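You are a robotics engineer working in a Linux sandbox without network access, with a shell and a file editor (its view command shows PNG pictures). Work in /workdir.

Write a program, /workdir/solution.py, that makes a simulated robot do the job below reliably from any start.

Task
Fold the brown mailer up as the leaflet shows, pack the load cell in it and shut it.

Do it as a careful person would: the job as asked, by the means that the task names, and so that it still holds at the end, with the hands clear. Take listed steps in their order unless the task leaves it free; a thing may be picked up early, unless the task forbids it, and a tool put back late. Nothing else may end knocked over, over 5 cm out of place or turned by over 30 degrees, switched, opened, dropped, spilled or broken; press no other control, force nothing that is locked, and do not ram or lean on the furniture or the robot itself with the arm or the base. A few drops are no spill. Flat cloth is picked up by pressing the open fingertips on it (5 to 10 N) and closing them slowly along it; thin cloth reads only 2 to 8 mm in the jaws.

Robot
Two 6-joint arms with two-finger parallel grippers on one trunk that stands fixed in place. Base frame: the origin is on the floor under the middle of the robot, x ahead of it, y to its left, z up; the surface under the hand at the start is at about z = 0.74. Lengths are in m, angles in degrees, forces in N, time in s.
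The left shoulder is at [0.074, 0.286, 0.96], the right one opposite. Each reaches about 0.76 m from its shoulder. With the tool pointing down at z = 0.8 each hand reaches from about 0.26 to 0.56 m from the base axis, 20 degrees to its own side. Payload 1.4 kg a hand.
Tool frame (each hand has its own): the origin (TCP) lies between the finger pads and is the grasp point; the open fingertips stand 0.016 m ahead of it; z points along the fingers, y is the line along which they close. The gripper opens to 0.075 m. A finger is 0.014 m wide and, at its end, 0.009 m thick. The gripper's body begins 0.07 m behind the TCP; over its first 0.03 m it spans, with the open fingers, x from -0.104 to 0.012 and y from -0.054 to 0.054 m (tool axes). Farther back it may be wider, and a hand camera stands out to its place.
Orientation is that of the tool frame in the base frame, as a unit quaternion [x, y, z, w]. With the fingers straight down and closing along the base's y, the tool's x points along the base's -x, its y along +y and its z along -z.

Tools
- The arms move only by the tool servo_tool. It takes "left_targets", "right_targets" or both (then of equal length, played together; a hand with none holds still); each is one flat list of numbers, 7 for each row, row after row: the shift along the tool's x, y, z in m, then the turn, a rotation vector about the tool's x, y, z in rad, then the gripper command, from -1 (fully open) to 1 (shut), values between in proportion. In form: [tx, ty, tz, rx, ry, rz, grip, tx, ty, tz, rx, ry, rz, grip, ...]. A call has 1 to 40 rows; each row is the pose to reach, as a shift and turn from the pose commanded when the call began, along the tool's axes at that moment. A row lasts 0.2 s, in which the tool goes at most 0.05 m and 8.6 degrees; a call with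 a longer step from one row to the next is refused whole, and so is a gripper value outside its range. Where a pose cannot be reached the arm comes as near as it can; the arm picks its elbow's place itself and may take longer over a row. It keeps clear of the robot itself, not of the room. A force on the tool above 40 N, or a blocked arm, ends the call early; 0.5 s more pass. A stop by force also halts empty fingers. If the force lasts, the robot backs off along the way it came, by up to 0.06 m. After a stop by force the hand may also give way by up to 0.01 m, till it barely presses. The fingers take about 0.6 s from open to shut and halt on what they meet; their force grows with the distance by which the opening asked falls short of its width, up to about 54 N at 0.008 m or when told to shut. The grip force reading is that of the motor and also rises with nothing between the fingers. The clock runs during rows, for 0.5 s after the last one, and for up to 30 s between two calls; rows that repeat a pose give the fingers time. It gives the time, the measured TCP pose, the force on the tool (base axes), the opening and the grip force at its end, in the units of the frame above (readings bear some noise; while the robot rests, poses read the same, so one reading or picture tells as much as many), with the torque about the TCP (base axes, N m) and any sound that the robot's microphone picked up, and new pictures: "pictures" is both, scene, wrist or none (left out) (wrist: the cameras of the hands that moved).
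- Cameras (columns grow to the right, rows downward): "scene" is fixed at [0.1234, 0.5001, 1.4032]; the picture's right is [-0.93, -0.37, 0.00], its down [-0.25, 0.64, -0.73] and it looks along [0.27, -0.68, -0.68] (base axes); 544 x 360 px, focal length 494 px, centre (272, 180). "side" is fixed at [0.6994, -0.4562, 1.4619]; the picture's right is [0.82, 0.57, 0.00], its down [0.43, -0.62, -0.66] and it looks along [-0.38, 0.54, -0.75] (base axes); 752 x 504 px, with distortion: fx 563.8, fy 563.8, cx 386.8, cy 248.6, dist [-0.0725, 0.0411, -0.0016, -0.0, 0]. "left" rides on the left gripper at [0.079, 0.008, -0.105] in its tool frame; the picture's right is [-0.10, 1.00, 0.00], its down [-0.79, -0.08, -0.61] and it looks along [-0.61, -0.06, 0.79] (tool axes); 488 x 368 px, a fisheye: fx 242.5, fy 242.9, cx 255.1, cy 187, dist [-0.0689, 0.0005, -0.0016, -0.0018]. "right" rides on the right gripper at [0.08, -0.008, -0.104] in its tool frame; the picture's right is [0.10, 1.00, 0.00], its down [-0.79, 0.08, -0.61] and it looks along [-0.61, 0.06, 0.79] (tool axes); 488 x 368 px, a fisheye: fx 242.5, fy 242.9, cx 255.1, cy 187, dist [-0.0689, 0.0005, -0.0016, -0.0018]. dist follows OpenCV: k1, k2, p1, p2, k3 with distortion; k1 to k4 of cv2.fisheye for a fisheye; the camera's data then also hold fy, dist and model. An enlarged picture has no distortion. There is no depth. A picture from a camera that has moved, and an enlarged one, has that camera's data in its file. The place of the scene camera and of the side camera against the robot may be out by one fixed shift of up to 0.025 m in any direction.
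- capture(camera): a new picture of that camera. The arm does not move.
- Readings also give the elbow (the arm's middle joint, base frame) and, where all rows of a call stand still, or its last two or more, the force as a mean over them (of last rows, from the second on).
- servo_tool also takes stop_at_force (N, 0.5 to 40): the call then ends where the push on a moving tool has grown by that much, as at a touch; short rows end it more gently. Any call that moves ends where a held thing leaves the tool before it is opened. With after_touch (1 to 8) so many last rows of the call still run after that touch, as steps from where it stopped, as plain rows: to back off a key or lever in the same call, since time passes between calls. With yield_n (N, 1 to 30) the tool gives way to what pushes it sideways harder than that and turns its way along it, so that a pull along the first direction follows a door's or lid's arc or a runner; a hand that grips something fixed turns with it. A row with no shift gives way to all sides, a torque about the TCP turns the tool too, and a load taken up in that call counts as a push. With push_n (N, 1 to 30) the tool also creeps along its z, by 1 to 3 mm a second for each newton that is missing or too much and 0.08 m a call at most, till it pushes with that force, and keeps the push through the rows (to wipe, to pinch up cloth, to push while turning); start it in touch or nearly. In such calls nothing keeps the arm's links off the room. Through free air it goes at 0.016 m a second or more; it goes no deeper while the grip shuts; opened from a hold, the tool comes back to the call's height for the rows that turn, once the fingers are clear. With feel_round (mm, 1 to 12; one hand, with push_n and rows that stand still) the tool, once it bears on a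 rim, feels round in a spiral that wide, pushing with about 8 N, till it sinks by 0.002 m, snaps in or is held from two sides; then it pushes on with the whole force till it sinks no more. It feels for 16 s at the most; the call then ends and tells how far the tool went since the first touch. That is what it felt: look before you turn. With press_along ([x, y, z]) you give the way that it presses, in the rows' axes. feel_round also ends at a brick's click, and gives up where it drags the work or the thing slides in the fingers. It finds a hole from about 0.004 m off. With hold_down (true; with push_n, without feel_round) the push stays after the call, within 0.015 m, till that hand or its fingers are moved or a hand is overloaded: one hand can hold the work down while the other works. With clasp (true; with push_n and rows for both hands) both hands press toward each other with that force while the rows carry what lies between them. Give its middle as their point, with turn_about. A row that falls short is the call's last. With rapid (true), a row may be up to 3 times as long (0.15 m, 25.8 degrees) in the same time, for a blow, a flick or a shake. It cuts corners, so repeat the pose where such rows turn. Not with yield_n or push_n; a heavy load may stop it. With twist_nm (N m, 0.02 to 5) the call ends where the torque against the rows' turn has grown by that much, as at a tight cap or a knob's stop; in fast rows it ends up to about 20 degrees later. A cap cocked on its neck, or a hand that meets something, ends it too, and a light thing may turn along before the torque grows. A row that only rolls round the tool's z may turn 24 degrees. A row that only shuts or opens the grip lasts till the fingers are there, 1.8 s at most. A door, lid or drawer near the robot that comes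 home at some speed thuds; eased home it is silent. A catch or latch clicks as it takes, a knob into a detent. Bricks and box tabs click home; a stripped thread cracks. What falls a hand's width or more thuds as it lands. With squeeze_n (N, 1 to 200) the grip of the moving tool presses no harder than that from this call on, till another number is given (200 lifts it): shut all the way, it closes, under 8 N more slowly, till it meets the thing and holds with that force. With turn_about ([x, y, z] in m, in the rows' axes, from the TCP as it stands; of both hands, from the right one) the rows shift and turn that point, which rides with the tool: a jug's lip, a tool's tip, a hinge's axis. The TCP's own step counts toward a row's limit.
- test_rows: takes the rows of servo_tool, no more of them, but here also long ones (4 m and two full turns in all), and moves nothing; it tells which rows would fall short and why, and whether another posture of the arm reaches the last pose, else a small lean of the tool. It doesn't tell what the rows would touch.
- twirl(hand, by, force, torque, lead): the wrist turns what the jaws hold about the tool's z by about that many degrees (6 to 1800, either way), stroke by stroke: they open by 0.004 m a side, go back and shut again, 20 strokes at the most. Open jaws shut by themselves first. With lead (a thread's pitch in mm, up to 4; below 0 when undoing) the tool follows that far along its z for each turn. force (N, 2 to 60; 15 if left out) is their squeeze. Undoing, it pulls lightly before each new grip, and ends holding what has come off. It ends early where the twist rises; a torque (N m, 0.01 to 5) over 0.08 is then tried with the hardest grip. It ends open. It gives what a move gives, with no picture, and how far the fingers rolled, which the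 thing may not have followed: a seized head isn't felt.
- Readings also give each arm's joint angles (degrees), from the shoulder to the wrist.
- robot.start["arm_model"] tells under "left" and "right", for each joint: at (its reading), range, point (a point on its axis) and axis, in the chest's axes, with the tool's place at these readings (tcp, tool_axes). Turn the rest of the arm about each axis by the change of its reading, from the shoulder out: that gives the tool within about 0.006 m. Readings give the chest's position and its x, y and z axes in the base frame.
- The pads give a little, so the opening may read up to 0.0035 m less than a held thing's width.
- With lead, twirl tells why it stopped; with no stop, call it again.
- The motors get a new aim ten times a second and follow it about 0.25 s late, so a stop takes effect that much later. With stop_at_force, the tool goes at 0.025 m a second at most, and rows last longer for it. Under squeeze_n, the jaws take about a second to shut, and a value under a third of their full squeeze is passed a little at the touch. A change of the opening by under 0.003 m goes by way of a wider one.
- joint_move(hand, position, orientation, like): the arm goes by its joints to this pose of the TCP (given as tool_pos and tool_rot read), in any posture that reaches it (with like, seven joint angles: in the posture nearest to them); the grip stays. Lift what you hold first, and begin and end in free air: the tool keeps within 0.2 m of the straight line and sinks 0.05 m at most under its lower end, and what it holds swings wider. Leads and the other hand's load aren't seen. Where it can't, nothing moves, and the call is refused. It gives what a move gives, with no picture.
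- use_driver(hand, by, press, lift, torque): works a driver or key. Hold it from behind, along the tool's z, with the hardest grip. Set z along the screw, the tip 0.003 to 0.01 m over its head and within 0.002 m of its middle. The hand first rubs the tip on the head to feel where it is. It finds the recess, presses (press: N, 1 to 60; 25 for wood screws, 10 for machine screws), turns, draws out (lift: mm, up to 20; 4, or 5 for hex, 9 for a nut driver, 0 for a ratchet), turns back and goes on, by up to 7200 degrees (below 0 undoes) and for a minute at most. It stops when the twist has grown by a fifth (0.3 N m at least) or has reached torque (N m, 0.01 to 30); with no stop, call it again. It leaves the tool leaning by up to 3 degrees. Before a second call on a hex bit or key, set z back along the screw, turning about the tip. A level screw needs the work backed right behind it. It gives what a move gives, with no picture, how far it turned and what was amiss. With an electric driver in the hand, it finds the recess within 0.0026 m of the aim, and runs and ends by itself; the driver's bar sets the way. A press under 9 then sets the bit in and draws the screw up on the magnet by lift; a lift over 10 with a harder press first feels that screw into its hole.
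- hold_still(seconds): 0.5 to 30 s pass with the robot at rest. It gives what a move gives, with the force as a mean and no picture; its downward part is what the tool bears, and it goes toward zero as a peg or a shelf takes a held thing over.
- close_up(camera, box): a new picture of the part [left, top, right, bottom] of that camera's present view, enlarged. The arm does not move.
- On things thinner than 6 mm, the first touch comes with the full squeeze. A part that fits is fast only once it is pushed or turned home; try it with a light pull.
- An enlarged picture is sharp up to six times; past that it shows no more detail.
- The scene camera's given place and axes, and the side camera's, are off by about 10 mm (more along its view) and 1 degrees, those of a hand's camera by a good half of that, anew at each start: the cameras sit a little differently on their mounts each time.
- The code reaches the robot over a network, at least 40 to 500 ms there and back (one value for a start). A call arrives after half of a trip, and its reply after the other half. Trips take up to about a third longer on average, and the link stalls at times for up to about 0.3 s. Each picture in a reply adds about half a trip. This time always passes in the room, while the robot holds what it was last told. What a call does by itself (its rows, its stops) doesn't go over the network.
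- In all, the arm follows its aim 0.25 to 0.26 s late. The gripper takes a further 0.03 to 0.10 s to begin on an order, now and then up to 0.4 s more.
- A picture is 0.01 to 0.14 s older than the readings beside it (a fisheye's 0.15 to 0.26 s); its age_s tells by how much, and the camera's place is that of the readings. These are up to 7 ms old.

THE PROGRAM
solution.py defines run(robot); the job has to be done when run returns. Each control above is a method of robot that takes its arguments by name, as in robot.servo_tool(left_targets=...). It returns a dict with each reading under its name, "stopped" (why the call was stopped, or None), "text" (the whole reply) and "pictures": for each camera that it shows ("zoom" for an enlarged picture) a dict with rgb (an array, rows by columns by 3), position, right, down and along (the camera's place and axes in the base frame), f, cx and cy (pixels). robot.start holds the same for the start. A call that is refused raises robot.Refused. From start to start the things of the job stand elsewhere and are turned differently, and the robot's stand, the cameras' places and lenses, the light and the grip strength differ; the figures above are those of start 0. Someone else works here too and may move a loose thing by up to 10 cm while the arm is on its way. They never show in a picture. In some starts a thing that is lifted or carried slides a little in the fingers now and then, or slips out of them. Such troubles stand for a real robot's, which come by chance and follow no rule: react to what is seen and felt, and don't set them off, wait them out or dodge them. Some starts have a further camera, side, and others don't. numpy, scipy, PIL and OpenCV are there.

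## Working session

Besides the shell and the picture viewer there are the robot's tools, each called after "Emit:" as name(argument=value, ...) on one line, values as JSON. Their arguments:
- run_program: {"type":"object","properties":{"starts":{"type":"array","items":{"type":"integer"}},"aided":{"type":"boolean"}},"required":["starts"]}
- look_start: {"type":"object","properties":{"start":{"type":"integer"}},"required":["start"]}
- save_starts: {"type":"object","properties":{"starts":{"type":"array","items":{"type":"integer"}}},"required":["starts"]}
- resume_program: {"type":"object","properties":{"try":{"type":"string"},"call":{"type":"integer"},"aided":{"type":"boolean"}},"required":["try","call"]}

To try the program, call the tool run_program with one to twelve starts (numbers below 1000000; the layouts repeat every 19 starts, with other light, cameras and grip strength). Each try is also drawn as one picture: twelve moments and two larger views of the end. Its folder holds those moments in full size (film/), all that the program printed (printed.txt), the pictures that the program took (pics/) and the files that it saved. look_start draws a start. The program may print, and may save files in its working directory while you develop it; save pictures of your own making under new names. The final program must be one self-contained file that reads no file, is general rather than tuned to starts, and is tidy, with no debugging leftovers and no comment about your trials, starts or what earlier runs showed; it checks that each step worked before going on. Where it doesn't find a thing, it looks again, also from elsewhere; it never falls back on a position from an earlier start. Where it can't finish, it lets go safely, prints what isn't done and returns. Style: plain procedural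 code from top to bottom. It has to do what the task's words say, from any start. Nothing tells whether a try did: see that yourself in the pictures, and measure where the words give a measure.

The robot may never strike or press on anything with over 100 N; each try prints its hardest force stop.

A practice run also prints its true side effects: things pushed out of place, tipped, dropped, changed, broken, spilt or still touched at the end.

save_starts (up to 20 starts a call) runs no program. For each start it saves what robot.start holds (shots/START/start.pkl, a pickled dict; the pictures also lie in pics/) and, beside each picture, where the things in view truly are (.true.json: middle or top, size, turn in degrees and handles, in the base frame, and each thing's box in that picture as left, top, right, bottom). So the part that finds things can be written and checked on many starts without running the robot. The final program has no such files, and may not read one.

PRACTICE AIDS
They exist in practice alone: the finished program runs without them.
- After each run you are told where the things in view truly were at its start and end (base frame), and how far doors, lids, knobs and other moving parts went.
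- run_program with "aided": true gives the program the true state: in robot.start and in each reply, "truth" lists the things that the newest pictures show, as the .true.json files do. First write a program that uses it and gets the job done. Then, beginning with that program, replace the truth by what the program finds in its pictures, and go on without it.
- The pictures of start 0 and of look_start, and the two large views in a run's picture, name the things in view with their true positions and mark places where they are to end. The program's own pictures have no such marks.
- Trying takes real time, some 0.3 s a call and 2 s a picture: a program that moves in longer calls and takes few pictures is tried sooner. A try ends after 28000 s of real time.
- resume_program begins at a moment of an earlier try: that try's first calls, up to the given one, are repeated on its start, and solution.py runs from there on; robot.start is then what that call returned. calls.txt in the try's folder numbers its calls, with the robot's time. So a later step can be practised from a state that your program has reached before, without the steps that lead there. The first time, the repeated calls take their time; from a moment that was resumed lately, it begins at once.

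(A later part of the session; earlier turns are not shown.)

```bash
cd /workdir; sed -n 470,905p src/p4.py
```

```text
        if gap is None:
            gap = (74.6 - s * place[0]) / cos(outwards) - abs(tip(turn, way, 0, -s * X)[1])
        keys.append(key(place, turn, tip(turn, way, gap, -s * X), gap, force * way))
    return keys


def side_state(hand, *bends):
    return dict(zip(side_names(hand), bends))


def lift_side(hand):
    """Bring the side flap upright; to get under a flat one, the holding hand tips the mailer."""
    s, other, keys = SIDE[hand], OTHER[hand], roll_keys(hand)
    held, turn, outer = S['holds'][other], keys[0]['turn'], S['angles']['outer' + TAG[hand]]
    if outer < 20:
        k = key((s * 207, -8, 7), turn, tip(turn, -Z))
        travel(hand, vary(k, (s * 10, 0, 90)))
        move(hand, k)
        move(other, eased(held), tilted(eased(held), -s * 73.2 * X, ry(-s * 12), 4 * Z), hold=2)
        move(hand, vary(k, (-s * 44, 0, 2)), hold=1)
        move_both({other: held, hand: keys[0]}, step=10, turn=4)
    else:
        k = touch('inner' + TAG[hand], s * 162, -6, S['angles'], keys[1]['turn'], 14)
        travel(hand, vary(k, (s * 40, 0, 90)))
        move(hand, vary(k, (s * 40, 0, 10)), k)
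    move(hand, *keys[1 + (outer > 30) + (outer > 55):4], step=15, hold=1)
    return keys


def raise_right_side():
    hold_front('left')
    look('right')
    keys = lift_side('right')
    move('right', keys[4], hold=2)
    move('right', eased(keys[3]), eased(keys[2]), backed(keys[2], 40), backed(keys[2], 40, 70))
    expect(18, outerR=42)
    look('right', 5)
    if S['angles']['outerR'] < 22:
        raise Trouble('the right side wall does not come up')


def side_key(hand, outwards, gap, x, force=0, y=1, z=14, forwards=38):
    """Fingers astride the side wall, the outer one at x."""
    s, turn = SIDE[hand], side_turn(hand, outwards, forwards)
    return key((s * x, y, z), turn, (0, s * np.sign(turn[0, 1]) * gap / 2, END[2]), gap, -force * Z)


def gather_side(hand):
    """With the outer finger, bring up a side wall that has been rolled over before and has sprung back."""
    s, name, turn = SIDE[hand], 'outer' + TAG[hand], side_turn(hand, 40, 30)

    def at(angle, off=0):
        place, _ = on_panel(name, s * np.interp(angle, [30, 90], [112, 92]), -6, {name: angle}, off)
        return key(place, turn, (0, s * np.sign(turn[0, 1]) * 36, END[2]), 72)

    now = max(S['angles'][name], 30)
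    travel(hand, vary(at(now, 8), (s * 45, 0, 90)))
    move(hand, vary(at(now, 8), (s * 35, 0, 5)), at(now, 8), hold=1)
    move(hand, *[at(angle) for angle in np.linspace(now, 90, 4)], step=8, hold=1)


def doubt_side(hand):
    """Unless its tab has clicked, a side wall that is let go may be found in any of its states."""
    expect(3, **side_state(hand, 90, 82, 98))
    if not S['clicked']:
        expect(6, **side_state(hand, 50, 52, 65))
        suspect(side_state(hand, 0, 0, 0), side_state(hand, 45, 3, 2), side_state(hand, 90, 82, 98))


def tuck_side(hand):
    """Roll the inner wall over the ears and down into the tray, between the fingers."""
    if S['angles']['inner' + TAG[hand]] > 30:
        gather_side(hand)
        keys = roll_keys(hand)[7:]
    else:
        keys = lift_side(hand)[4:]
    move(hand, *keys, step=8, hold=1)
    move(hand, side_key(hand, 28, 46, 76, 2, -3, 13, 32), side_key(hand, 15, 42, 76, 2, -1, 13, 35),
         side_key(hand, 5, 38, 76, 1), step=8, turn=4, hold=2)
    move(hand, side_key(hand, 0, 13, 76, z=16), step=4, hold=1)


def seat_tab(hand):
    """Squeeze the inner wall against the outer one, and rock them inwards till the tab clicks into the base."""
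    s = SIDE[hand]
    move(hand, side_key(hand, 0, 0, 69.7, z=16), hold=1, squeeze_n=10)
    if not 6 < opening(hand) < 16:
        raise Trouble(f'the {hand} inner wall did not come down')
    place = fingertips(hand) * [0, 1, 1] + s * 69.7 * X

    def rocked(by, force):
        return key(place, side_turn(hand, -by, 38), END, 0, -force * Z)

    for by, force in ((0, 5), (7, 5), (10, 5), (13, 5), (16, 5), (0, 8), (8, 8), (12, 8), (16, 8)):
        if not S['clicked'] and between_arms(hand, key_pose(rocked(by, force)), 10) > 5:
            move(hand, rocked(by, force), step=10, turn=2, hold=2, squeeze_n=12)
    move(hand, rocked(0, 3), turn=3, hold=2)


def leave_side(hand):
    k = side_key(hand, 0, 26, 82.7) if S['clicked'] else side_key(hand, 20, 60, 95)
    move(hand, k, step=8, hold=1, squeeze_n=200)
    move(hand, vary(k, (0, -10, 50)), step=15)
    move(hand, vary(k, (SIDE[hand] * 40, -5, 110)))


def crease(name, angles, along):
    """A point on a lid panel's crease, the way the unbent panel points from it, and the way it folds."""
    frame = panel_frames({**angles, name: 0})[name]
    _, point, axis, _ = PANELS[name]
    return apply(frame, point + along * abs(axis)), frame[:3, :3] @ np.cross(Z, axis), frame[:3, 2]


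def wing_turn(hand, angles):
    """Fingers pointing in at a wing and closing across the lid, the hand raised a little along the lid."""
    tilt = 38 if hand == 'left' else 16
    _, out, fold = crease('wing' + TAG[hand], angles, 0)
    up = np.cross(out, fold)
    up *= np.sign(up[2])
    along, down = -out * cos(tilt) - up * sin(tilt), out * sin(tilt) - up * cos(tilt)
    return np.stack([down, np.cross(along, down), along], 1)


def lid_key(hand, angles, gap=0, force=0):
    """Fingers astride the lid, from its side and across the flat wing."""
    point, out, _ = crease('wing' + TAG[hand], angles, 132)
    return key(point - 18 * out, wing_turn(hand, angles), END, gap, -force * Z)


def grip_lid(hand):
    k = lid_key(hand, S['angles'], 44)
    travel(hand, vary(k, (SIDE[hand] * 80, 0, 55)))
    move(hand, vary(k, (SIDE[hand] * 65, 0, 24)), hold=1)
    move(hand, k, step=10, hold=1)
    pinch_shut(hand, k, 'lid')


def leave_lid(hand, k):
    k = eased(k, gap=44)
    move(hand, vary(k, gap=0), turn=4, hold=1)
    move(hand, k, squeeze_n=200)
    move(hand, vary(k, (SIDE[hand] * 70, 0, 26)), vary(k, (SIDE[hand] * 80, 0, 55)), step=15)


def seat_with_lid_drawn(hand):
    """Seat the tab while the other hand holds the back wall upright: its ear cannot enter a locked wall."""
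    other, own_frame = OTHER[hand], S['mailer']
    move(hand, side_key(hand, 0, 13, 76, z=16), step=4, hold=1)
    let_go(other)
    expect(4, **side_state(hand, 90, 82, 98))
    look(other, 8)
    grip_lid(other)
    keys = [lid_key(other, {'back': back}, force=force) for back, force in ((80, 1), (93, 4), (86, 0))]
    move(other, *keys[int(S['angles']['back'] > 75):2], step=6, turn=4, hold=2)
    expect(12, back=86)
    S['mailer'] = own_frame
    seat_tab(hand)
    leave_lid(other, keys[2])


def side_is_locked(hand):
    return S['angles']['outer' + TAG[hand]] > 75 and S['angles']['inner' + TAG[hand]] > 85


def close_side(hand):
    for _ in range(3):
        hold_front(OTHER[hand], -80 if hand == 'left' else -83)
        look(hand, 5)
        if side_is_locked(hand):
            return
        S['clicked'] = False
        try:
            tuck_side(hand)
            if S['angles']['back'] > 80:
                seat_tab(hand)
            if not S['clicked']:
                seat_with_lid_drawn(hand)
            leave_side(hand)
        finally:
            doubt_side(hand)
        look(hand, 5)
        if side_is_locked(hand):
            return
    raise Trouble(f'the {hand} inner wall did not lock')


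# ---------------------------------------------------------------- packing

def cell_is_packed():
    look('right')
    look_for_cell('right')
    x, y, _ = apply(inv(S['mailer']), [*S['cell'], TABLE])
    return abs(x) < 45 and abs(y) < 22


def pack_cell():
    """Stand the cell in the middle of the tray."""
    let_go('left')
    park('left')
    if not cell_is_packed():
        route = apply(S['mailer'], [(165, -10, 20), (135, -10, 72), (0, -4, 72), (0, 4, 55), (0, 4, CARD)])
        carry_cell('right', route - TABLE * Z, planar(S['mailer'])[2] + np.array([-90, -75, -60, -45, -30]))
        if not cell_is_packed():
            raise Trouble('the load cell is not in the tray')


# ---------------------------------------------------------------- the lid

FLAP_X = 6                          # where along the tuck flap the left hand works


def curl_key(name, angles, along, turn, radius, angle, gap, off=0):
    """The leading finger behind a wing or the flap that is bent this far, and the way to push it on."""
    point, out, fold = crease(name, angles, along)
    way = cos(angle) * fold - sin(angle) * out
    place = point + radius * (cos(angle) * out + sin(angle) * fold) - (CARD / 2 + off) * way
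    return vary(key(place, turn, tip(turn, way, gap, fold), gap), way=way)


def clamp_key(hand, angles, gap=0, depth=12, off=-CARD):
    """Fingers astride the lid and its doubled wing, the rear one that far behind the lid."""
    turn = wing_turn(hand, angles)
    point, out, fold = crease('wing' + TAG[hand], angles, 134)
    return key(point - depth * out - (CARD / 2 + off) * fold, turn,
               (0, -np.sign(turn[:, 1] @ fold) * gap / 2, END[2]), gap)


def fold_wing(hand, squeeze, steady):
    """Curl a wing right over, and squeeze it flat on the lid."""
    s, name, angles = SIDE[hand], 'wing' + TAG[hand], dict(S['angles'])
    turn, rest = wing_turn(hand, angles), np.clip(angles[name], 0, 90)

    def at(angle, off=0):
        return curl_key(name, angles, 136, turn, 31, angle, np.interp(angle, [15, 70, 130], [0, 44, 38]), off)

    travel(hand, vary(at(rest, 14), (s * 55, 0, 50)))
    move(hand, vary(at(rest, 14), (s * 30, 0, 5)), at(rest, 14), step=15, hold=1)
    expect(30, **{name: 90})
    keys = [at(angle) for angle in range(10, 131, 20) if angle > rest]
    if press_through(hand, keys, (2, 3.2, 4.2, 5.2, 6.2), steady) > 15:
        expect(40, **{name: 40})
        raise Trouble(f'the {hand} wing did not bend')
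    move_both({hand: vary(clamp_key(hand, angles, 20, 30, 0), push=-2 * s * X), OTHER[hand]: steady}, step=8, hold=1)
    settle(hand, clamp_key(hand, angles, 13), X, step=6)
    move(hand, clamp_key(hand, angles), hold=2, squeeze_n=squeeze)
    if not 1.5 < opening(hand) < 9:
        expect(40, **{name: 50})
        raise Trouble(f'the {hand} wing did not fold')
    expect(3, **{name: 170})


def wing_keys(hand):
    """The keys at which a hand holds its doubled wing and lets go of it."""
    return clamp_key(hand, S['angles']), clamp_key(hand, S['angles'], 52, off=4)


def leave_wing(hand, clamp, clear):
    move(hand, eased(clamp), hold=1)
    move(hand, clear, hold=1, squeeze_n=200)
    expect(20, **{'wing' + TAG[hand]: 97})
    move(hand, vary(clear, SIDE[hand] * 70 * X), step=12)
    move(hand, vary(clear, (SIDE[hand] * 100, 0, 50)))


def flap_turn(forwards):
    return rx(forwards) @ lean(180, 180, 30)


def vee_key(angles, forwards, radius, force):
    """The front finger on the bent flap and the rear one on the lid, so that the flap cannot spring back."""
    turn, bend = flap_turn(forwards), angles['flap']
    point, out, fold = crease('flap', angles, FLAP_X)
    way = cos(bend) * fold - sin(bend) * out
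    side, rear, front = np.sign(turn[:, 1] @ fold), tip(turn, fold) * X, tip(turn, way) * X
    place = point + radius * (cos(bend) * out + sin(bend) * fold) - CARD / 2 * way + turn @ (rear - front)
    gap = (place - point + CARD / 2 * fold) @ fold / abs(turn[:, 1] @ fold)
    return key(place - side * gap * turn[:, 1], turn, rear + [0, -side * gap / 2, END[2]], gap, force * fold)


def fold_right_wing():
    """Fold this wing and keep hold of it, while the left hand steadies the lid, or else the front wall."""
    if S['angles']['wingR'] > 130:
        expect(20, wingR=100)
    park('right')
    look('left')
    steady = lid_key('left', S['angles'], force=5)
    if S['angles']['wingL'] < 70:
        grip_lid('left')
        move('left', steady)
    else:
        hold_front('left')
    look('right', 5)
    fold_wing('right', 50, S['holds'].get('left', steady))
    if S['holds']:
        let_go('left')
    else:
        leave_lid('left', steady)
    if S['angles']['lid'] > 15:
        expect(6, back=86, lid=5)
    clamp, clear = wing_keys('right')
    clamp = vary(clamp, push=Y / 2 - 7 * Z)
    move('right', clamp, step=8, turn=4, hold=1)
    expect(4, lid=S['angles']['lid'])
    return clamp, clear


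def fold_left_wing(steady):
    look('left', 5)
    if S['angles']['wingL'] < 75:
        fold_wing('left', 15, steady)
        leave_wing('left', *wing_keys('left'))
        look('left', 5)
    if S['angles']['wingL'] < 75:
        raise Trouble('the left wing does not stay in')


def fold_flap(angles, clamp):
    """Curl the flap over while the right hand holds the lid, and keep it so between the left hand's fingers."""
    def at(angle, off=0):
        turn, gap = flap_turn(np.interp(angle, [25, 108], [20, 5])), np.interp(angle, [10, 70], [0, 43])
        return curl_key('flap', angles, FLAP_X, turn, 34, angle, gap, off)

    rest = max(angles['flap'], 0)
    travel('left', vary(at(rest, 14), 45 * Z))
    move('left', at(rest, 14), step=15, hold=1)
    expect(30, flap=55)
    keys = [at(angle) for angle in (8, 22, 38, 55, 70, 90, 108) if angle > min(rest, 100)]
    if press_through('left', keys, (2, 4, 5.5, 6.5, 7.5, 8.5), clamp) > 10:
        raise Trouble('the tuck flap did not bend')
    move_both({'left': vee_key({**angles, 'flap': 110}, 0, 26, 0), 'right': clamp}, step=8, turn=4, hold=2, squeeze_n=30)


def shut_lid():
    """Fold the wings and the flap, swing the lid down so that they enter the tray, and press it home."""
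    clamp, clear = fold_right_wing()
    fold_left_wing(clamp)
    upright = dict(S['angles'])
    fold_flap(upright, clamp)
    leave_wing('right', clamp, clear)
    park('right')
    expect(8, front=82, back=88, flap=88)
    expect(30, lid=70)
    for rise, lid, flap, forwards, radius, force in (
            (0.3, 20, 113, 0, 26, 1.5), (0.7, 35, 115, 0, 26, 2), (1, 48, 115, 5, 26, 2.5), (1, 60, 113, 12, 23, 2.5),
            (1, 70, 107, 15, 20, 3)):
        angles = {'back': upright['back'] + rise * (89 - upright['back']), 'lid': lid, 'flap': flap}
        move('left', vee_key(angles, forwards, radius, force), step=8, turn=4, hold=1)

    def pressed(lid, forwards, gap, force):
        return touch('lid', FLAP_X, 152, {'back': 90, 'lid': lid}, flap_turn(forwards), 0, force, gap, Y)

    move('left', pressed(72, 5, 50, 3.5), pressed(72, 0, 60, 3.5), step=8, turn=4, hold=1, squeeze_n=200)
    move('left', pressed(82, 0, 60, 4), pressed(90, 0, 60, 5), pressed(90, 0, 60, 10), step=6, hold=3)
    k = pressed(90, 0, 60, 0)
    move('left', k, vary(k, 15 * Z), vary(k, (-30, 0, 70)), step=10)
    expect(12, lid=92)
    suspect({'lid': 55, 'flap': 50})
    look('left')
    if S['angles']['back'] + S['angles']['lid'] < 172:
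        raise Trouble('the lid does not stay shut')


def square_front():
    """With one finger holding the lid down, draw the front wall upright with the other."""
    turn = flap_turn(12)

    def astride(gap, push):
        return key((-28, 2, 48.5), turn, tip(turn, -Z) * X + [0, np.sign(turn[1, 1]) * gap / 2, END[2]], gap, push)

    look('left')
    k = astride(72, (0, 0, 0))
    travel('left', vary(k, 70 * Z))
    move('left', vary(k, 25 * Z), hold=1)
    move('left', k, astride(72, (0, 0, -8)), step=8, hold=1)
    for gap in (56, 50, 46, 42):
        move('left', astride(gap, (0, 2, -8)), hold=1, squeeze_n=14)
    wait(5)
    move('left', astride(66, (0, 0, -6)), hold=1, squeeze_n=200)
    k = astride(66, (0, 0, 0))
    move('left', k, vary(k, 15 * Z), vary(k, (-30, 0, 70)), step=10)
    expect(8, front=88, back=90, lid=92)
    look('left')
    if S['angles']['front'] < 83 or S['angles']['back'] + S['angles']['lid'] < 174:
        raise Trouble('the box is not square and shut')


# ---------------------------------------------------------------- the job

STEPS = (
    ('find the blank', survey),
    ('calibrate the arms', calibrate),
    ('set the load cell aside', set_cell_aside),
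    ('raise the front wall', raise_front_wall),
    ('raise the back wall', raise_back_wall),
    ('turn the mailer to face the robot', carry_to_bench),
    ('fold the left ears in', lambda: fold_ears('left')),
    ('fold the right ears in', lambda: fold_ears('right')),
    ('raise the right side wall', raise_right_side),
    ('roll the left side wall over', lambda: close_side('left')),
    ('roll the right side wall over', lambda: close_side('right')),
    ('pack the load cell', pack_cell),
    ('shut the lid', shut_lid),
    ('square the front wall', square_front))


def begin(robot):
    pictures = robot.start['pictures']
    S.clear()
    S.update(robot=robot, reply=robot.start, clicked=False, holds={}, adrift=set())
    S.update(mailer=None, angles=dict.fromkeys(PANELS, 0), unsure={}, maybe=())
    S['aim'] = {hand: reading(hand) for hand in HANDS}
    S['gap'] = {hand: opening(hand) for hand in HANDS}
    S['offsets'] = {hand: np.zeros(6) for hand in HANDS}
    S['gains'] = {hand: white_balance(pictures[hand]) for hand in HANDS}
    S['mounts'] = S['stated mounts'] = {hand: inv(reading(hand)) @ stated_camera(pictures[hand]) for hand in HANDS}


def attempt(name, step):
    for _ in range(5):
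        try:
            step()
            return True
        except Trouble as trouble:
            print(f'Trying to {name}: {trouble}.')
            stand_back()
    return False


def run(robot):
    begin(robot)
    for index, (name, step) in enumerate(STEPS):
        if not attempt(name, step):
            print('Not done: ' + '; '.join(name for name, _ in STEPS[index:]) + '.')
            return
    stand_back()
    print('The mailer is folded, packed and shut.')
```

```bash
cd /workdir; cat src/harness.py; cat mk.py; cat tr.sh; cat dev/fw.py; cat crop.py
```

```text
# ================================================================ development harness
import pickle, base64, copy, traceback, time, os
np.set_printoptions(suppress=True, linewidth=200, precision=1)
STATE = None
UNTIL = None
BUDGET = 190
TRACE = []
CAM = 'scene'
TXT = open('out.txt', 'a')
LOG, MARKS, LOOKS, TRUTH, N = [], {}, [], {}, [-1]
def say(*a): TXT.write(' '.join(map(str, a)) + '\n'); TXT.flush()
def print_(*a): say('>>', N[0], *a)
def tang():
    out = {}
    for n, t in TRUTH.items():
        if 'now' in t and n.startswith('brown'):
            w = n.split()[2:]; s = {'left': 'L', 'right': 'R'}.get(w[0], ''); k = ' '.join(w[1:] if s else w)
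            out[{'front wall': 'front', 'back wall': 'back', 'lid': 'lid', 'tuck flap': 'flap', 'outer wall': 'outer', 'wall top': 'top', 'inner wall': 'inner', 'front ear': 'frontear', 'back ear': 'backear', 'lid wing': 'wing'}[k] + s] = t['now']
    return out
def tpose():
    t = TRUTH.get('brown mailer')
    return None if t is None else np.array([t['centre'][0] * 1000, t['centre'][1] * 1000, t['yaw']])
def small(r):
    r = {k: v for k, v in r.items() if k not in ('arm_model', 'text')}
    r['pictures'] = {c: {**p, 'rgb': cv2.imencode('.png', p['rgb'])[1].tobytes()} for c, p in (r.get('pictures') or {}).items()}
    return r
def state(): return copy.deepcopy({k: (v if k != 'reply' else {a: b for a, b in v.items() if a not in ('pictures', 'arm_model')}) for k, v in S.items() if k != 'robot'})
class Spy:
    def __init__(s, robot): s.r = robot; s.Refused = robot.Refused; s.start = robot.start
    def __getattr__(s, name):
        def call(**k):
            stack = [f.name for f in traceback.extract_stack()[:-1] if f.name not in ('play', 'move', 'run', 'attempt', 'travel', 'move_both', '<module>', '<lambda>', 'look_', 'wrapped') and f.filename == __file__ ][-3:]
            try: r = getattr(s.r, name)(**k)
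            except s.Refused as e: say('   refused', name, stack, e); raise
            N[0] += 1
            if MARKS and N[0] - MARKS[max(MARKS)][1] > BUDGET: raise RuntimeError('budget')
            if r.get('truth'): TRUTH.clear()
            for t in r.get('truth') or []: TRUTH[t['name']] = t
            LOG.append((N[0], stack, small(r), dict(S['aim']), {k: S.get(k) for k in ('mailer', 'offsets')}))
            for a, b in r.items():
                if not a.startswith(('left_', 'right_', 'chest', 'text', 'clock', 'truth', 'pictures', 'stopped in', 'stops so')) and b and 'joints allow' not in a or 'leant' in a:
                    say('  !', N[0], stack[-1:], a[:60], str(b)[:110])
            return r
        return call
def draw(view, rgb, frame, angles):
    im = (255 * (rgb[..., ::-1] / 255.) ** .75).astype(np.uint8).copy()
    F = placed_panels(inv(camera_pose(view)) @ frame, angles); P = place_points(F, FINE_RIM[0], FINE_RIM[2])
    for u in project(view['lens'], P[first_hit(F, P, [0]) > .97]) * 16: cv2.circle(im, tuple(np.int32(u).tolist()), 10, (0, 0, 255), -1, cv2.LINE_AA, 4)
    return im
_look, _fine, _cell, _cal = look, fine_fit, look_for_cell, solve_calibration
SHARE = []
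_mv = make_view
def make_view(hand, picture): return {**_mv(hand, picture), 'rgb': picture['rgb']}
def fine_fit(*a, **k):
    out = _fine(*a, **k); SHARE.append(out[2]); return out
def look(hand, slack=10):
    before = state(); SHARE.clear(); n0 = N[0]
    try: view = _look(hand, slack)
    finally: LOOKS.append((n0 + 1, hand, slack, before, copy.deepcopy(TRUTH)))
    T, t = tang(), tpose(); A = S['angles']
    d = '' if t is None else planar(S['mailer']) - t
    if t is not None: d[2] = wrap(d[2])
    names = [n for n in A if n in before['unsure'] or abs(A[n] - T.get(n, A[n])) > 14 or n in ('front', 'back') and A[n]]
    say(f'  {N[0]} look {hand[0]}', np.round(planar(S['mailer'])).astype(int), d, ' '.join(f"{n}={A[n]:.0f}/{T.get(n, -99):.0f}" for n in names), 'q', *['%.2f' % s for s in SHARE])
    cv2.imwrite(f'look{N[0]:03d}.jpg', draw(view, view['rgb'], S['mailer'], A))
    return view
def look_for_cell(*a, **k):
    _cell(*a, **k)
_near, _disc = cell_seen_near, find_disc
DISC = [0]
def find_disc(*a):
    out = _disc(*a); DISC[0] = out; return out
def cell_seen_near(view, place, *a, **k):
    ok = _near(view, place, *a, **k); t = TRUTH.get('load cell')
    say(f'  {N[0]} disc', ok, DISC[0][0] - place, '%.2f' % DISC[0][1], '' if t is None else DISC[0][0] - np.array(t['centre'][:2]) * 1000); return ok
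def solve_calibration(s):
    out = _cal(s); say('  cal', len(s), 'worst %.1f' % out[3], *out[1].values(), 'q', min(SHARE)); return out
_play = play
def play(paths, *a, **k):
    st = [f for f in traceback.extract_stack() if f.filename == __file__]
    out = _play(paths, *a, **k)
    names = [f.name for f in st]
    hit = [f for f in st if f.name in TRACE or f.lineno in TRACE]
    if hit and names.count('play') == 1 and 'travel' not in names and 'look' not in names:
        TRUTH.clear(); r = S['robot'].capture(camera=CAM); t = TRUTH.get('brown mailer', {})
        cv2.imwrite(f'tr{N[0]:03d}.jpg', r['pictures'][CAM]['rgb'][..., ::-1])
        say(f'    {N[0]} {hit[-1].name}:{hit[-1].lineno}', *[f'{h[0]}{np.round(fingertips(h)).astype(int)} g{opening(h):.1f}' for h in paths], '|', *[f'{n}={v:.0f}' for n, v in tang().items() if abs(v) > 2], '|', np.int32(np.array(t.get('centre', [0])) * 1000), t.get('yaw'), t.get('tilt'))
    return out
TRIES = 3
def attempt(name, step, _a=attempt):
    if TRIES > 1: return _a(name, step)
    try: step(); return True
    except Trouble as e: say('>>', N[0], e)
def run(robot):
    global print
    print = print_
    os.makedirs('.', exist_ok=True)
    spy = Spy(robot); first = 0
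    if STATE and robot.start['clock'] > 0:
        st, N[0], first, T = min(pickle.loads(base64.b64decode(STATE)), key=lambda m: abs(m[0]['reply']['clock'] - robot.start['clock'])); S.update({'clicked': False, 'maybe': (), 'adrift': set(), **st}); S['robot'] = spy; TRUTH.update(T)
    else:
        for t in robot.start.get('truth') or []: TRUTH[t['name']] = t
        begin(spy); LOG.append((-1, [], small(robot.start), dict(S['aim']))); N[0] = 0
    try:
        for index, (name, step) in list(enumerate(STEPS))[first:]:
            MARKS[index] = (state(), N[0], index, copy.deepcopy(TRUTH))
            if index == UNTIL: break
            say('==', index, name, 'call', N[0], 't', S['reply']['clock'], {k: int(v) for k, v in S['area'].items()} if index == 2 else '')
            if not attempt(name, step): say('FAILED', index); break
        else: stand_back(); say('DONE t', S['reply']['clock'])
    except Exception:
        say('CRASH', '\n'.join(l for l in traceback.format_exc().split('\n')[-7:]))
    finally:
        pickle.dump(LOG, open('log.pkl', 'wb')); pickle.dump(MARKS, open('marks.pkl', 'wb')); pickle.dump(LOOKS, open('looks.pkl', 'wb'))
# mk.py [clean] [until=N] [from=RUN:STEP] [extra=file]
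import sys,pickle,base64,glob
s=''.join(open(f'/workdir/src/p{i}.py').read() for i in (1,2,3,4));a=dict((x.split('=')+[1])[:2] for x in sys.argv[1:])
if 'clean' not in a:
    s+=open('/workdir/src/harness.py').read()
    if 'until' in a: s=s.replace('UNTIL = None','UNTIL = '+a['until'])
    if 'trace' in a: s=s.replace('TRACE = []','TRACE = %r'%a['trace'].split(','))
    if 'budget' in a: s=s.replace('BUDGET = 190','BUDGET = '+a['budget'])
    if 'once' in a: s=s.replace('TRIES = 3','TRIES = 1')
    if 'cam' in a: s=s.replace("CAM = 'scene'",'CAM = %r'%a['cam'])
    if 'from' in a:
        M=[]
        for f in a['from'].split(','):
            r,k=f.split(':');d=glob.glob('/workdir/runs/%03d_start%s'%(int(r.split('.')[0]),(r.split('.')+['*'])[1]))[0];m=pickle.load(open(d+'/marks.pkl','rb'))[int(k)];M.append(m);print('resume',d.split('/')[-1],'call',m[1])
        s=s.replace('STATE = None','STATE = %r'%base64.b64encode(pickle.dumps(M)).decode())
    if 'extra' in a: s+=open(a['extra']).read()
compile(s,'solution.py','exec');open('/workdir/solution.py','w').write(s)
#!/bin/bash
# tr.sh RUNDIR names... : trace lines with only these angles
d=$(ls -d runs/$1* | tail -1); shift
python3 - "$d" "$@" <<'P'
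import sys,re
for l in open(sys.argv[1]+'/out.txt'):
    p=l.rstrip().split('|')
    if len(p)==3:
        a=dict(x.split('=') for x in p[1].split());print(re.sub(' +',' ',p[0]),*[f'{n}={a.get(n,"-")}' for n in sys.argv[2:]],re.sub(' +',' ',p[2]))
    else: print(l.rstrip()[:170].replace('the commanded pose is now the measured one',''))
P
import sys,glob,pickle
exec(open('/workdir/dev/ld.py').read())
for spec in sys.argv[1:]:
    r,a,b,*H=spec.split(':');LOG=pickle.load(open(rundir(r)+'/log.pkl','rb'));print('##',r)
    for i,e in enumerate(LOG[:-1]):
        if not int(a)<=e[0]<=int(b) or 'left_tool_pos' not in e[2] or e[1][-1] in('snapshot','park','set_aim','stand_back'): continue
        S.update(e[4]);S['reply']=e[2];aim=LOG[i+1][3]
        h={'l':'left','r':'right'}[H[0]] if H else min(HANDS,key=lambda h:reading(h)[2,3])
        q=inverse(h,reading(h))[0];tau=STIFFNESS*np.radians(inverse(h,aim[h])[0]-q);J=jacobian(h,q,END);W=np.diag(1/np.sqrt(STIFFNESS))
        F=S['mailer'][:3,:3].T@np.linalg.lstsq(W@J.T,W@tau,rcond=None)[0]
        T=inv(S['mailer'])@tool_pose(h);g=opening(h);tips=apply(T,[[0,-g/2-4,17.5],[0,g/2+4,17.5]]);tips=tips[tips[:,1].argsort()]
        print(e[0],e[1][-1][:6],h[0],*tips,'g%.1f'%g,'Fest',F,'read',S['mailer'][:3,:3].T@np.array(e[2][h+'_wrist_force']),*(['q',q] if len(H)>1 else []),'STOP' if e[2]['stopped'] else '')
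# crop.py RUN.START x0 y0 x1 y1 cols n1 n2 ... -> /tmp/s.jpg
import cv2,numpy as np,sys,glob
d=glob.glob('/workdir/runs/%03d_start%s'%(int(sys.argv[1].split('.')[0]),(sys.argv[1].split('.')+['*'])[1]))[0]
x0,y0,x1,y1,cols=map(int,sys.argv[2:7]);ims=[]
for f in sys.argv[7:]:
    im=cv2.imread(f'{d}/tr{int(f):03d}.jpg')[y0:y1,x0:x1]; im=cv2.resize(im,(360,int(360*(y1-y0)/(x1-x0))),interpolation=cv2.INTER_CUBIC); im=(255*(im/255.)**.7).astype(np.uint8)
    cv2.putText(im,str(f),(4,16),0,0.6,(0,255,255),1); ims.append(im)
while len(ims)%cols: ims.append(ims[0]*0)
cv2.imwrite('/tmp/s.jpg',np.vstack([np.hstack(ims[i:i+cols]) for i in range(0,len(ims),cols)]))
```

```bash
cd /workdir; for n in 2 8 11 16 17; do echo "#### $n"; ./tr.sh 086_start$n flap wingL wingR back lid front | awk '/^== 12/{f=1} f' | awk '/fold_flap|press_through/{p=1} p' | grep -E 'shut_lid|fold_flap|look|>>' | head -24; done
```

```text
#### 2
#### 8
#### 11
#### 16
#### 17
```

```bash
cd /workdir; ls runs | tail -24; ./tr.sh 086_start2 flap wingL wingR back lid front | tail -5
```

```text
081_start9
082_start18
083_start18
084_start13
084_start14
084_start15
084_start17
084_start18
084_start2
084_start4
084_start6
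084_start8
084_start9
085_start16
086_start11
086_start13
086_start15
086_start16
086_start17
086_start18
086_start2
086_start4
086_start8
086_start9
  File "solution.py", line 1998, in call
    if MARKS and N[0] - MARKS[max(MARKS)][1] > BUDGET: raise RuntimeError('budget')
                                                       ^^^^^^^^^^^^^^^^^^^^^^^^^^^^
RuntimeError: budget
```

```bash
cd /workdir; for n in 2 8 16 17; do echo "#### $n"; ./tr.sh 086_start$n flap wingL wingR back lid front | awk '/^== 12/{f=1} f' | grep -E 'shut_lid|look|>>' | cut -c1-170 | awk '{print} /does not stay/{exit}' | tail -15; done
```

```text
#### 2
 427 shut_lid:1862 l[ 6 42 138] g27.0 r[48 47 87] g3.9  flap=92 wingL=96 wingR=172 back=87 lid=- front=87  [427 57 741] -85.0 0
 429 shut_lid:1863 r[47 46 90] g3.9  flap=91 wingL=96 wingR=172 back=87 lid=- front=87  [427 57 741] -86.0 0
 431 shut_lid:1863 r[49 31 89] g51.4  flap=91 wingL=96 wingR=104 back=87 lid=- front=87  [427 57 741] -86.0 0
 433 shut_lid:1863 r[120 31 92] g51.4  flap=91 wingL=96 wingR=104 back=87 lid=- front=-  [427 57 741] -86.0 0
 435 shut_lid:1863 r[146 33 136] g51.4  flap=91 wingL=96 wingR=104 back=87 lid=- front=-  [427 57 741] -86.0 0
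 438 shut_lid:1871 l[ 9 5 122] g27.3  flap=96 wingL=96 wingR=104 back=92 lid=17 front=87  [427 57 741] -86.0 0
 440 shut_lid:1871 l[ 10 -10 108] g30.5  flap=94 wingL=96 wingR=103 back=92 lid=32 front=87  [427 57 741] -86.0 0
 442 shut_lid:1871 l[ 11 -25 86] g34.9  flap=83 wingL=96 wingR=103 back=92 lid=54 front=87  [427 57 741] -86.0 0
 444 shut_lid:1871 l[ 11 -31 71] g35.0  flap=73 wingL=96 wingR=103 back=92 lid=68 front=87  [427 57 741] -86.0 0
 446 shut_lid:1871 l[ 10 -34 60] g36.4  flap=62 wingL=96 wingR=103 back=92 lid=77 front=87  [427 57 741] -86.0 0
 448 shut_lid:1876 l[ 8 -45 68] g60.6  flap=57 wingL=96 wingR=103 back=92 lid=72 front=87  [424 57 741] -86.0 0
 450 shut_lid:1877 l[ 8 -48 54] g60.4  flap=34 wingL=96 wingR=103 back=- lid=85 front=87  [424 57 741] -86.0 0
 452 shut_lid:1879 l[-19 -49 123] g60.4  flap=45 wingL=96 wingR=103 back=92 lid=48 front=87  [423 57 741] -86.0 0
  454 look l [430  47 -89] [ 7.4 -9.9 -2.6] front=88/87 back=92/92 lid=49/48 flap=50/45 wingR=97/103 q 0.95
>> 454 Trying to shut the lid: the lid does not stay shut.
#### 8
 461 shut_lid:1862 l[ 4 53 140] g27.5 r[45 52 88] g3.8  flap=91 wingL=98 wingR=172 back=83 lid=- front=87  [446 126 741] -90.0 0
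 463 shut_lid:1863 r[45 53 91] g3.8  flap=91 wingL=98 wingR=172 back=83 lid=- front=87  [446 126 741] -90.0 0
 465 shut_lid:1863 r[49 38 88] g52.2  flap=91 wingL=98 wingR=104 back=83 lid=- front=87  [446 126 741] -90.0 0
 467 shut_lid:1863 r[115 38 91] g52.2  flap=90 wingL=98 wingR=104 back=83 lid=- front=-  [446 126 741] -90.0 0
 469 shut_lid:1863 r[146 36 139] g52.2  flap=90 wingL=98 wingR=104 back=83 lid=- front=-  [446 126 741] -90.0 0
 472 shut_lid:1871 l[ 4 7 123] g27.5  flap=96 wingL=98 wingR=104 back=92 lid=20 front=87  [446 125 741] -90.0 0
 474 shut_lid:1871 l[ 7 -16 104] g28.5  flap=88 wingL=98 wingR=103 back=92 lid=40 front=87  [446 125 741] -90.0 0
 476 shut_lid:1871 l[ 10 -29 83] g35.1  flap=71 wingL=98 wingR=103 back=92 lid=60 front=87  [446 125 741] -90.0 0
 478 shut_lid:1871 l[ 9 -35 70] g35.0  flap=64 wingL=98 wingR=103 back=92 lid=72 front=87  [446 125 741] -90.0 0
 480 shut_lid:1871 l[ 9 -37 60] g35.9  flap=55 wingL=98 wingR=103 back=92 lid=80 front=87  [446 125 741] -90.0 0
 482 shut_lid:1876 l[ 9 -48 68] g60.2  flap=55 wingL=98 wingR=103 back=92 lid=74 front=87  [442 125 741] -92.0 0
 484 shut_lid:1877 l[ 9 -51 56] g60.1  flap=26 wingL=98 wingR=103 back=92 lid=86 front=86  [442 125 741] -92.0 0
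 486 shut_lid:1879 l[-19 -50 122] g60.1  flap=45 wingL=98 wingR=103 back=92 lid=49 front=86  [442 125 741] -92.0 0
  488 look l [434 122 -92] [-7.6 -3.  -0.1] front=85/86 back=92/92 lid=49/49 flap=46/45 wingR=97/103 q 0.98
>> 488 Trying to shut the lid: the lid does not stay shut.
#### 16
 432 shut_lid:1862 l[ 4 50 140] g26.4 r[45 52 88] g3.9  flap=92 wingL=99 wingR=172 back=84 lid=- front=78  [435 114 741] -90.0 0
 434 shut_lid:1863 r[45 51 91] g3.9  flap=92 wingL=99 wingR=172 back=84 lid=- front=78  [435 114 741] -90.0 0
 436 shut_lid:1863 r[49 35 89] g51.9  flap=92 wingL=99 wingR=104 back=84 lid=- front=78  [435 114 741] -90.0 0
 438 shut_lid:1863 r[115 38 90] g51.9  flap=92 wingL=99 wingR=104 back=84 lid=- front=-  [435 114 741] -90.0 0
 440 shut_lid:1863 r[144 37 138] g51.9  flap=91 wingL=99 wingR=104 back=84 lid=- front=-  [435 114 741] -90.0 0
 443 shut_lid:1871 l[ 6 8 121] g26.4  flap=97 wingL=99 wingR=104 back=84 lid=28 front=78  [435 114 741] -90.0 0
 445 shut_lid:1871 l[ 8 -13 103] g31.2  flap=86 wingL=99 wingR=103 back=84 lid=47 front=78  [435 114 741] -90.0 0
 447 shut_lid:1871 l[ 8 -27 82] g35.2  flap=65 wingL=99 wingR=103 back=84 lid=69 front=78  [435 114 741] -90.0 0
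 449 shut_lid:1871 l[ 9 -32 70] g34.8  flap=60 wingL=99 wingR=103 back=84 lid=79 front=78  [435 114 741] -90.0 0
 451 shut_lid:1871 l[ 9 -34 65] g36.1  flap=52 wingL=99 wingR=103 back=85 lid=83 front=78  [435 114 741] -90.0 0
 453 shut_lid:1876 l[ 8 -47 69] g60.5  flap=51 wingL=99 wingR=103 back=- lid=81 front=78  [428 113 741] -92.0 0
 455 shut_lid:1877 l[ 9 -51 54] g60.4  flap=7 wingL=99 wingR=103 back=- lid=94 front=78  [428 113 741] -92.0 0
 457 shut_lid:1879 l[-18 -51 121] g60.4  flap=34 wingL=99 wingR=103 back=85 lid=54 front=78  [428 113 741] -92.0 0
  459 look l [426 115 -92] [-1.8  2.4 -0.1] front=77/78 back=87/85 lid=52/54 flap=51/34 wingR=97/103 q 0.96
>> 459 Trying to shut the lid: the lid does not stay shut.
#### 17
 500 shut_lid:1862 l[ 4 59 141] g27.7 r[47 58 87] g3.4  flap=90 wingL=86 wingR=172 back=82 lid=- front=78  [438 221 742] -93.0 0
 502 shut_lid:1863 r[46 58 91] g3.4  flap=91 wingL=86 wingR=172 back=82 lid=- front=78  [438 221 741] -93.0 0
 504 shut_lid:1863 r[49 43 86] g51.3  flap=90 wingL=86 wingR=108 back=82 lid=- front=78  [438 221 741] -93.0 0
 506 shut_lid:1863 r[117 42 89] g51.3  flap=90 wingL=86 wingR=104 back=82 lid=- front=-  [438 221 741] -93.0 0
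 508 shut_lid:1863 r[145 45 141] g51.3  flap=90 wingL=86 wingR=104 back=82 lid=- front=-  [438 221 741] -93.0 0
 511 shut_lid:1871 l[ 6 10 122] g27.7  flap=92 wingL=86 wingR=104 back=82 lid=30 front=78  [438 221 741] -93.0 0
 513 shut_lid:1871 l[ 8 -11 105] g30.7  flap=79 wingL=86 wingR=103 back=83 lid=49 front=78  [437 220 741] -93.0 0
 515 shut_lid:1871 l[ 10 -24 83] g34.9  flap=66 wingL=88 wingR=103 back=83 lid=68 front=78  [437 220 741] -93.0 0
 517 shut_lid:1871 l[ 10 -28 71] g35.1  flap=63 wingL=88 wingR=103 back=83 lid=77 front=78  [437 220 741] -93.0 0
 519 shut_lid:1871 l[ 10 -32 64] g36.1  flap=53 wingL=88 wingR=103 back=84 lid=83 front=78  [438 220 741] -92.0 0
 521 shut_lid:1876 l[ 9 -48 69] g60.6  flap=53 wingL=88 wingR=103 back=84 lid=80 front=78  [430 220 741] -96.0 0
 523 shut_lid:1877 l[ 9 -51 54] g60.5  flap=11 wingL=88 wingR=103 back=- lid=94 front=78  [430 220 741] -96.0 0
 525 shut_lid:1879 l[-19 -51 122] g60.5  flap=36 wingL=88 wingR=103 back=84 lid=54 front=78  [430 220 741] -96.0 0
  527 look l [424 223 -96] [-6.2  3.1  0.3] front=78/78 back=85/84 lid=53/54 flap=46/36 frontearR=75/89 wingR=97/103 q 0.98
>> 527 Trying to shut the lid: the lid does not stay shut.
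```

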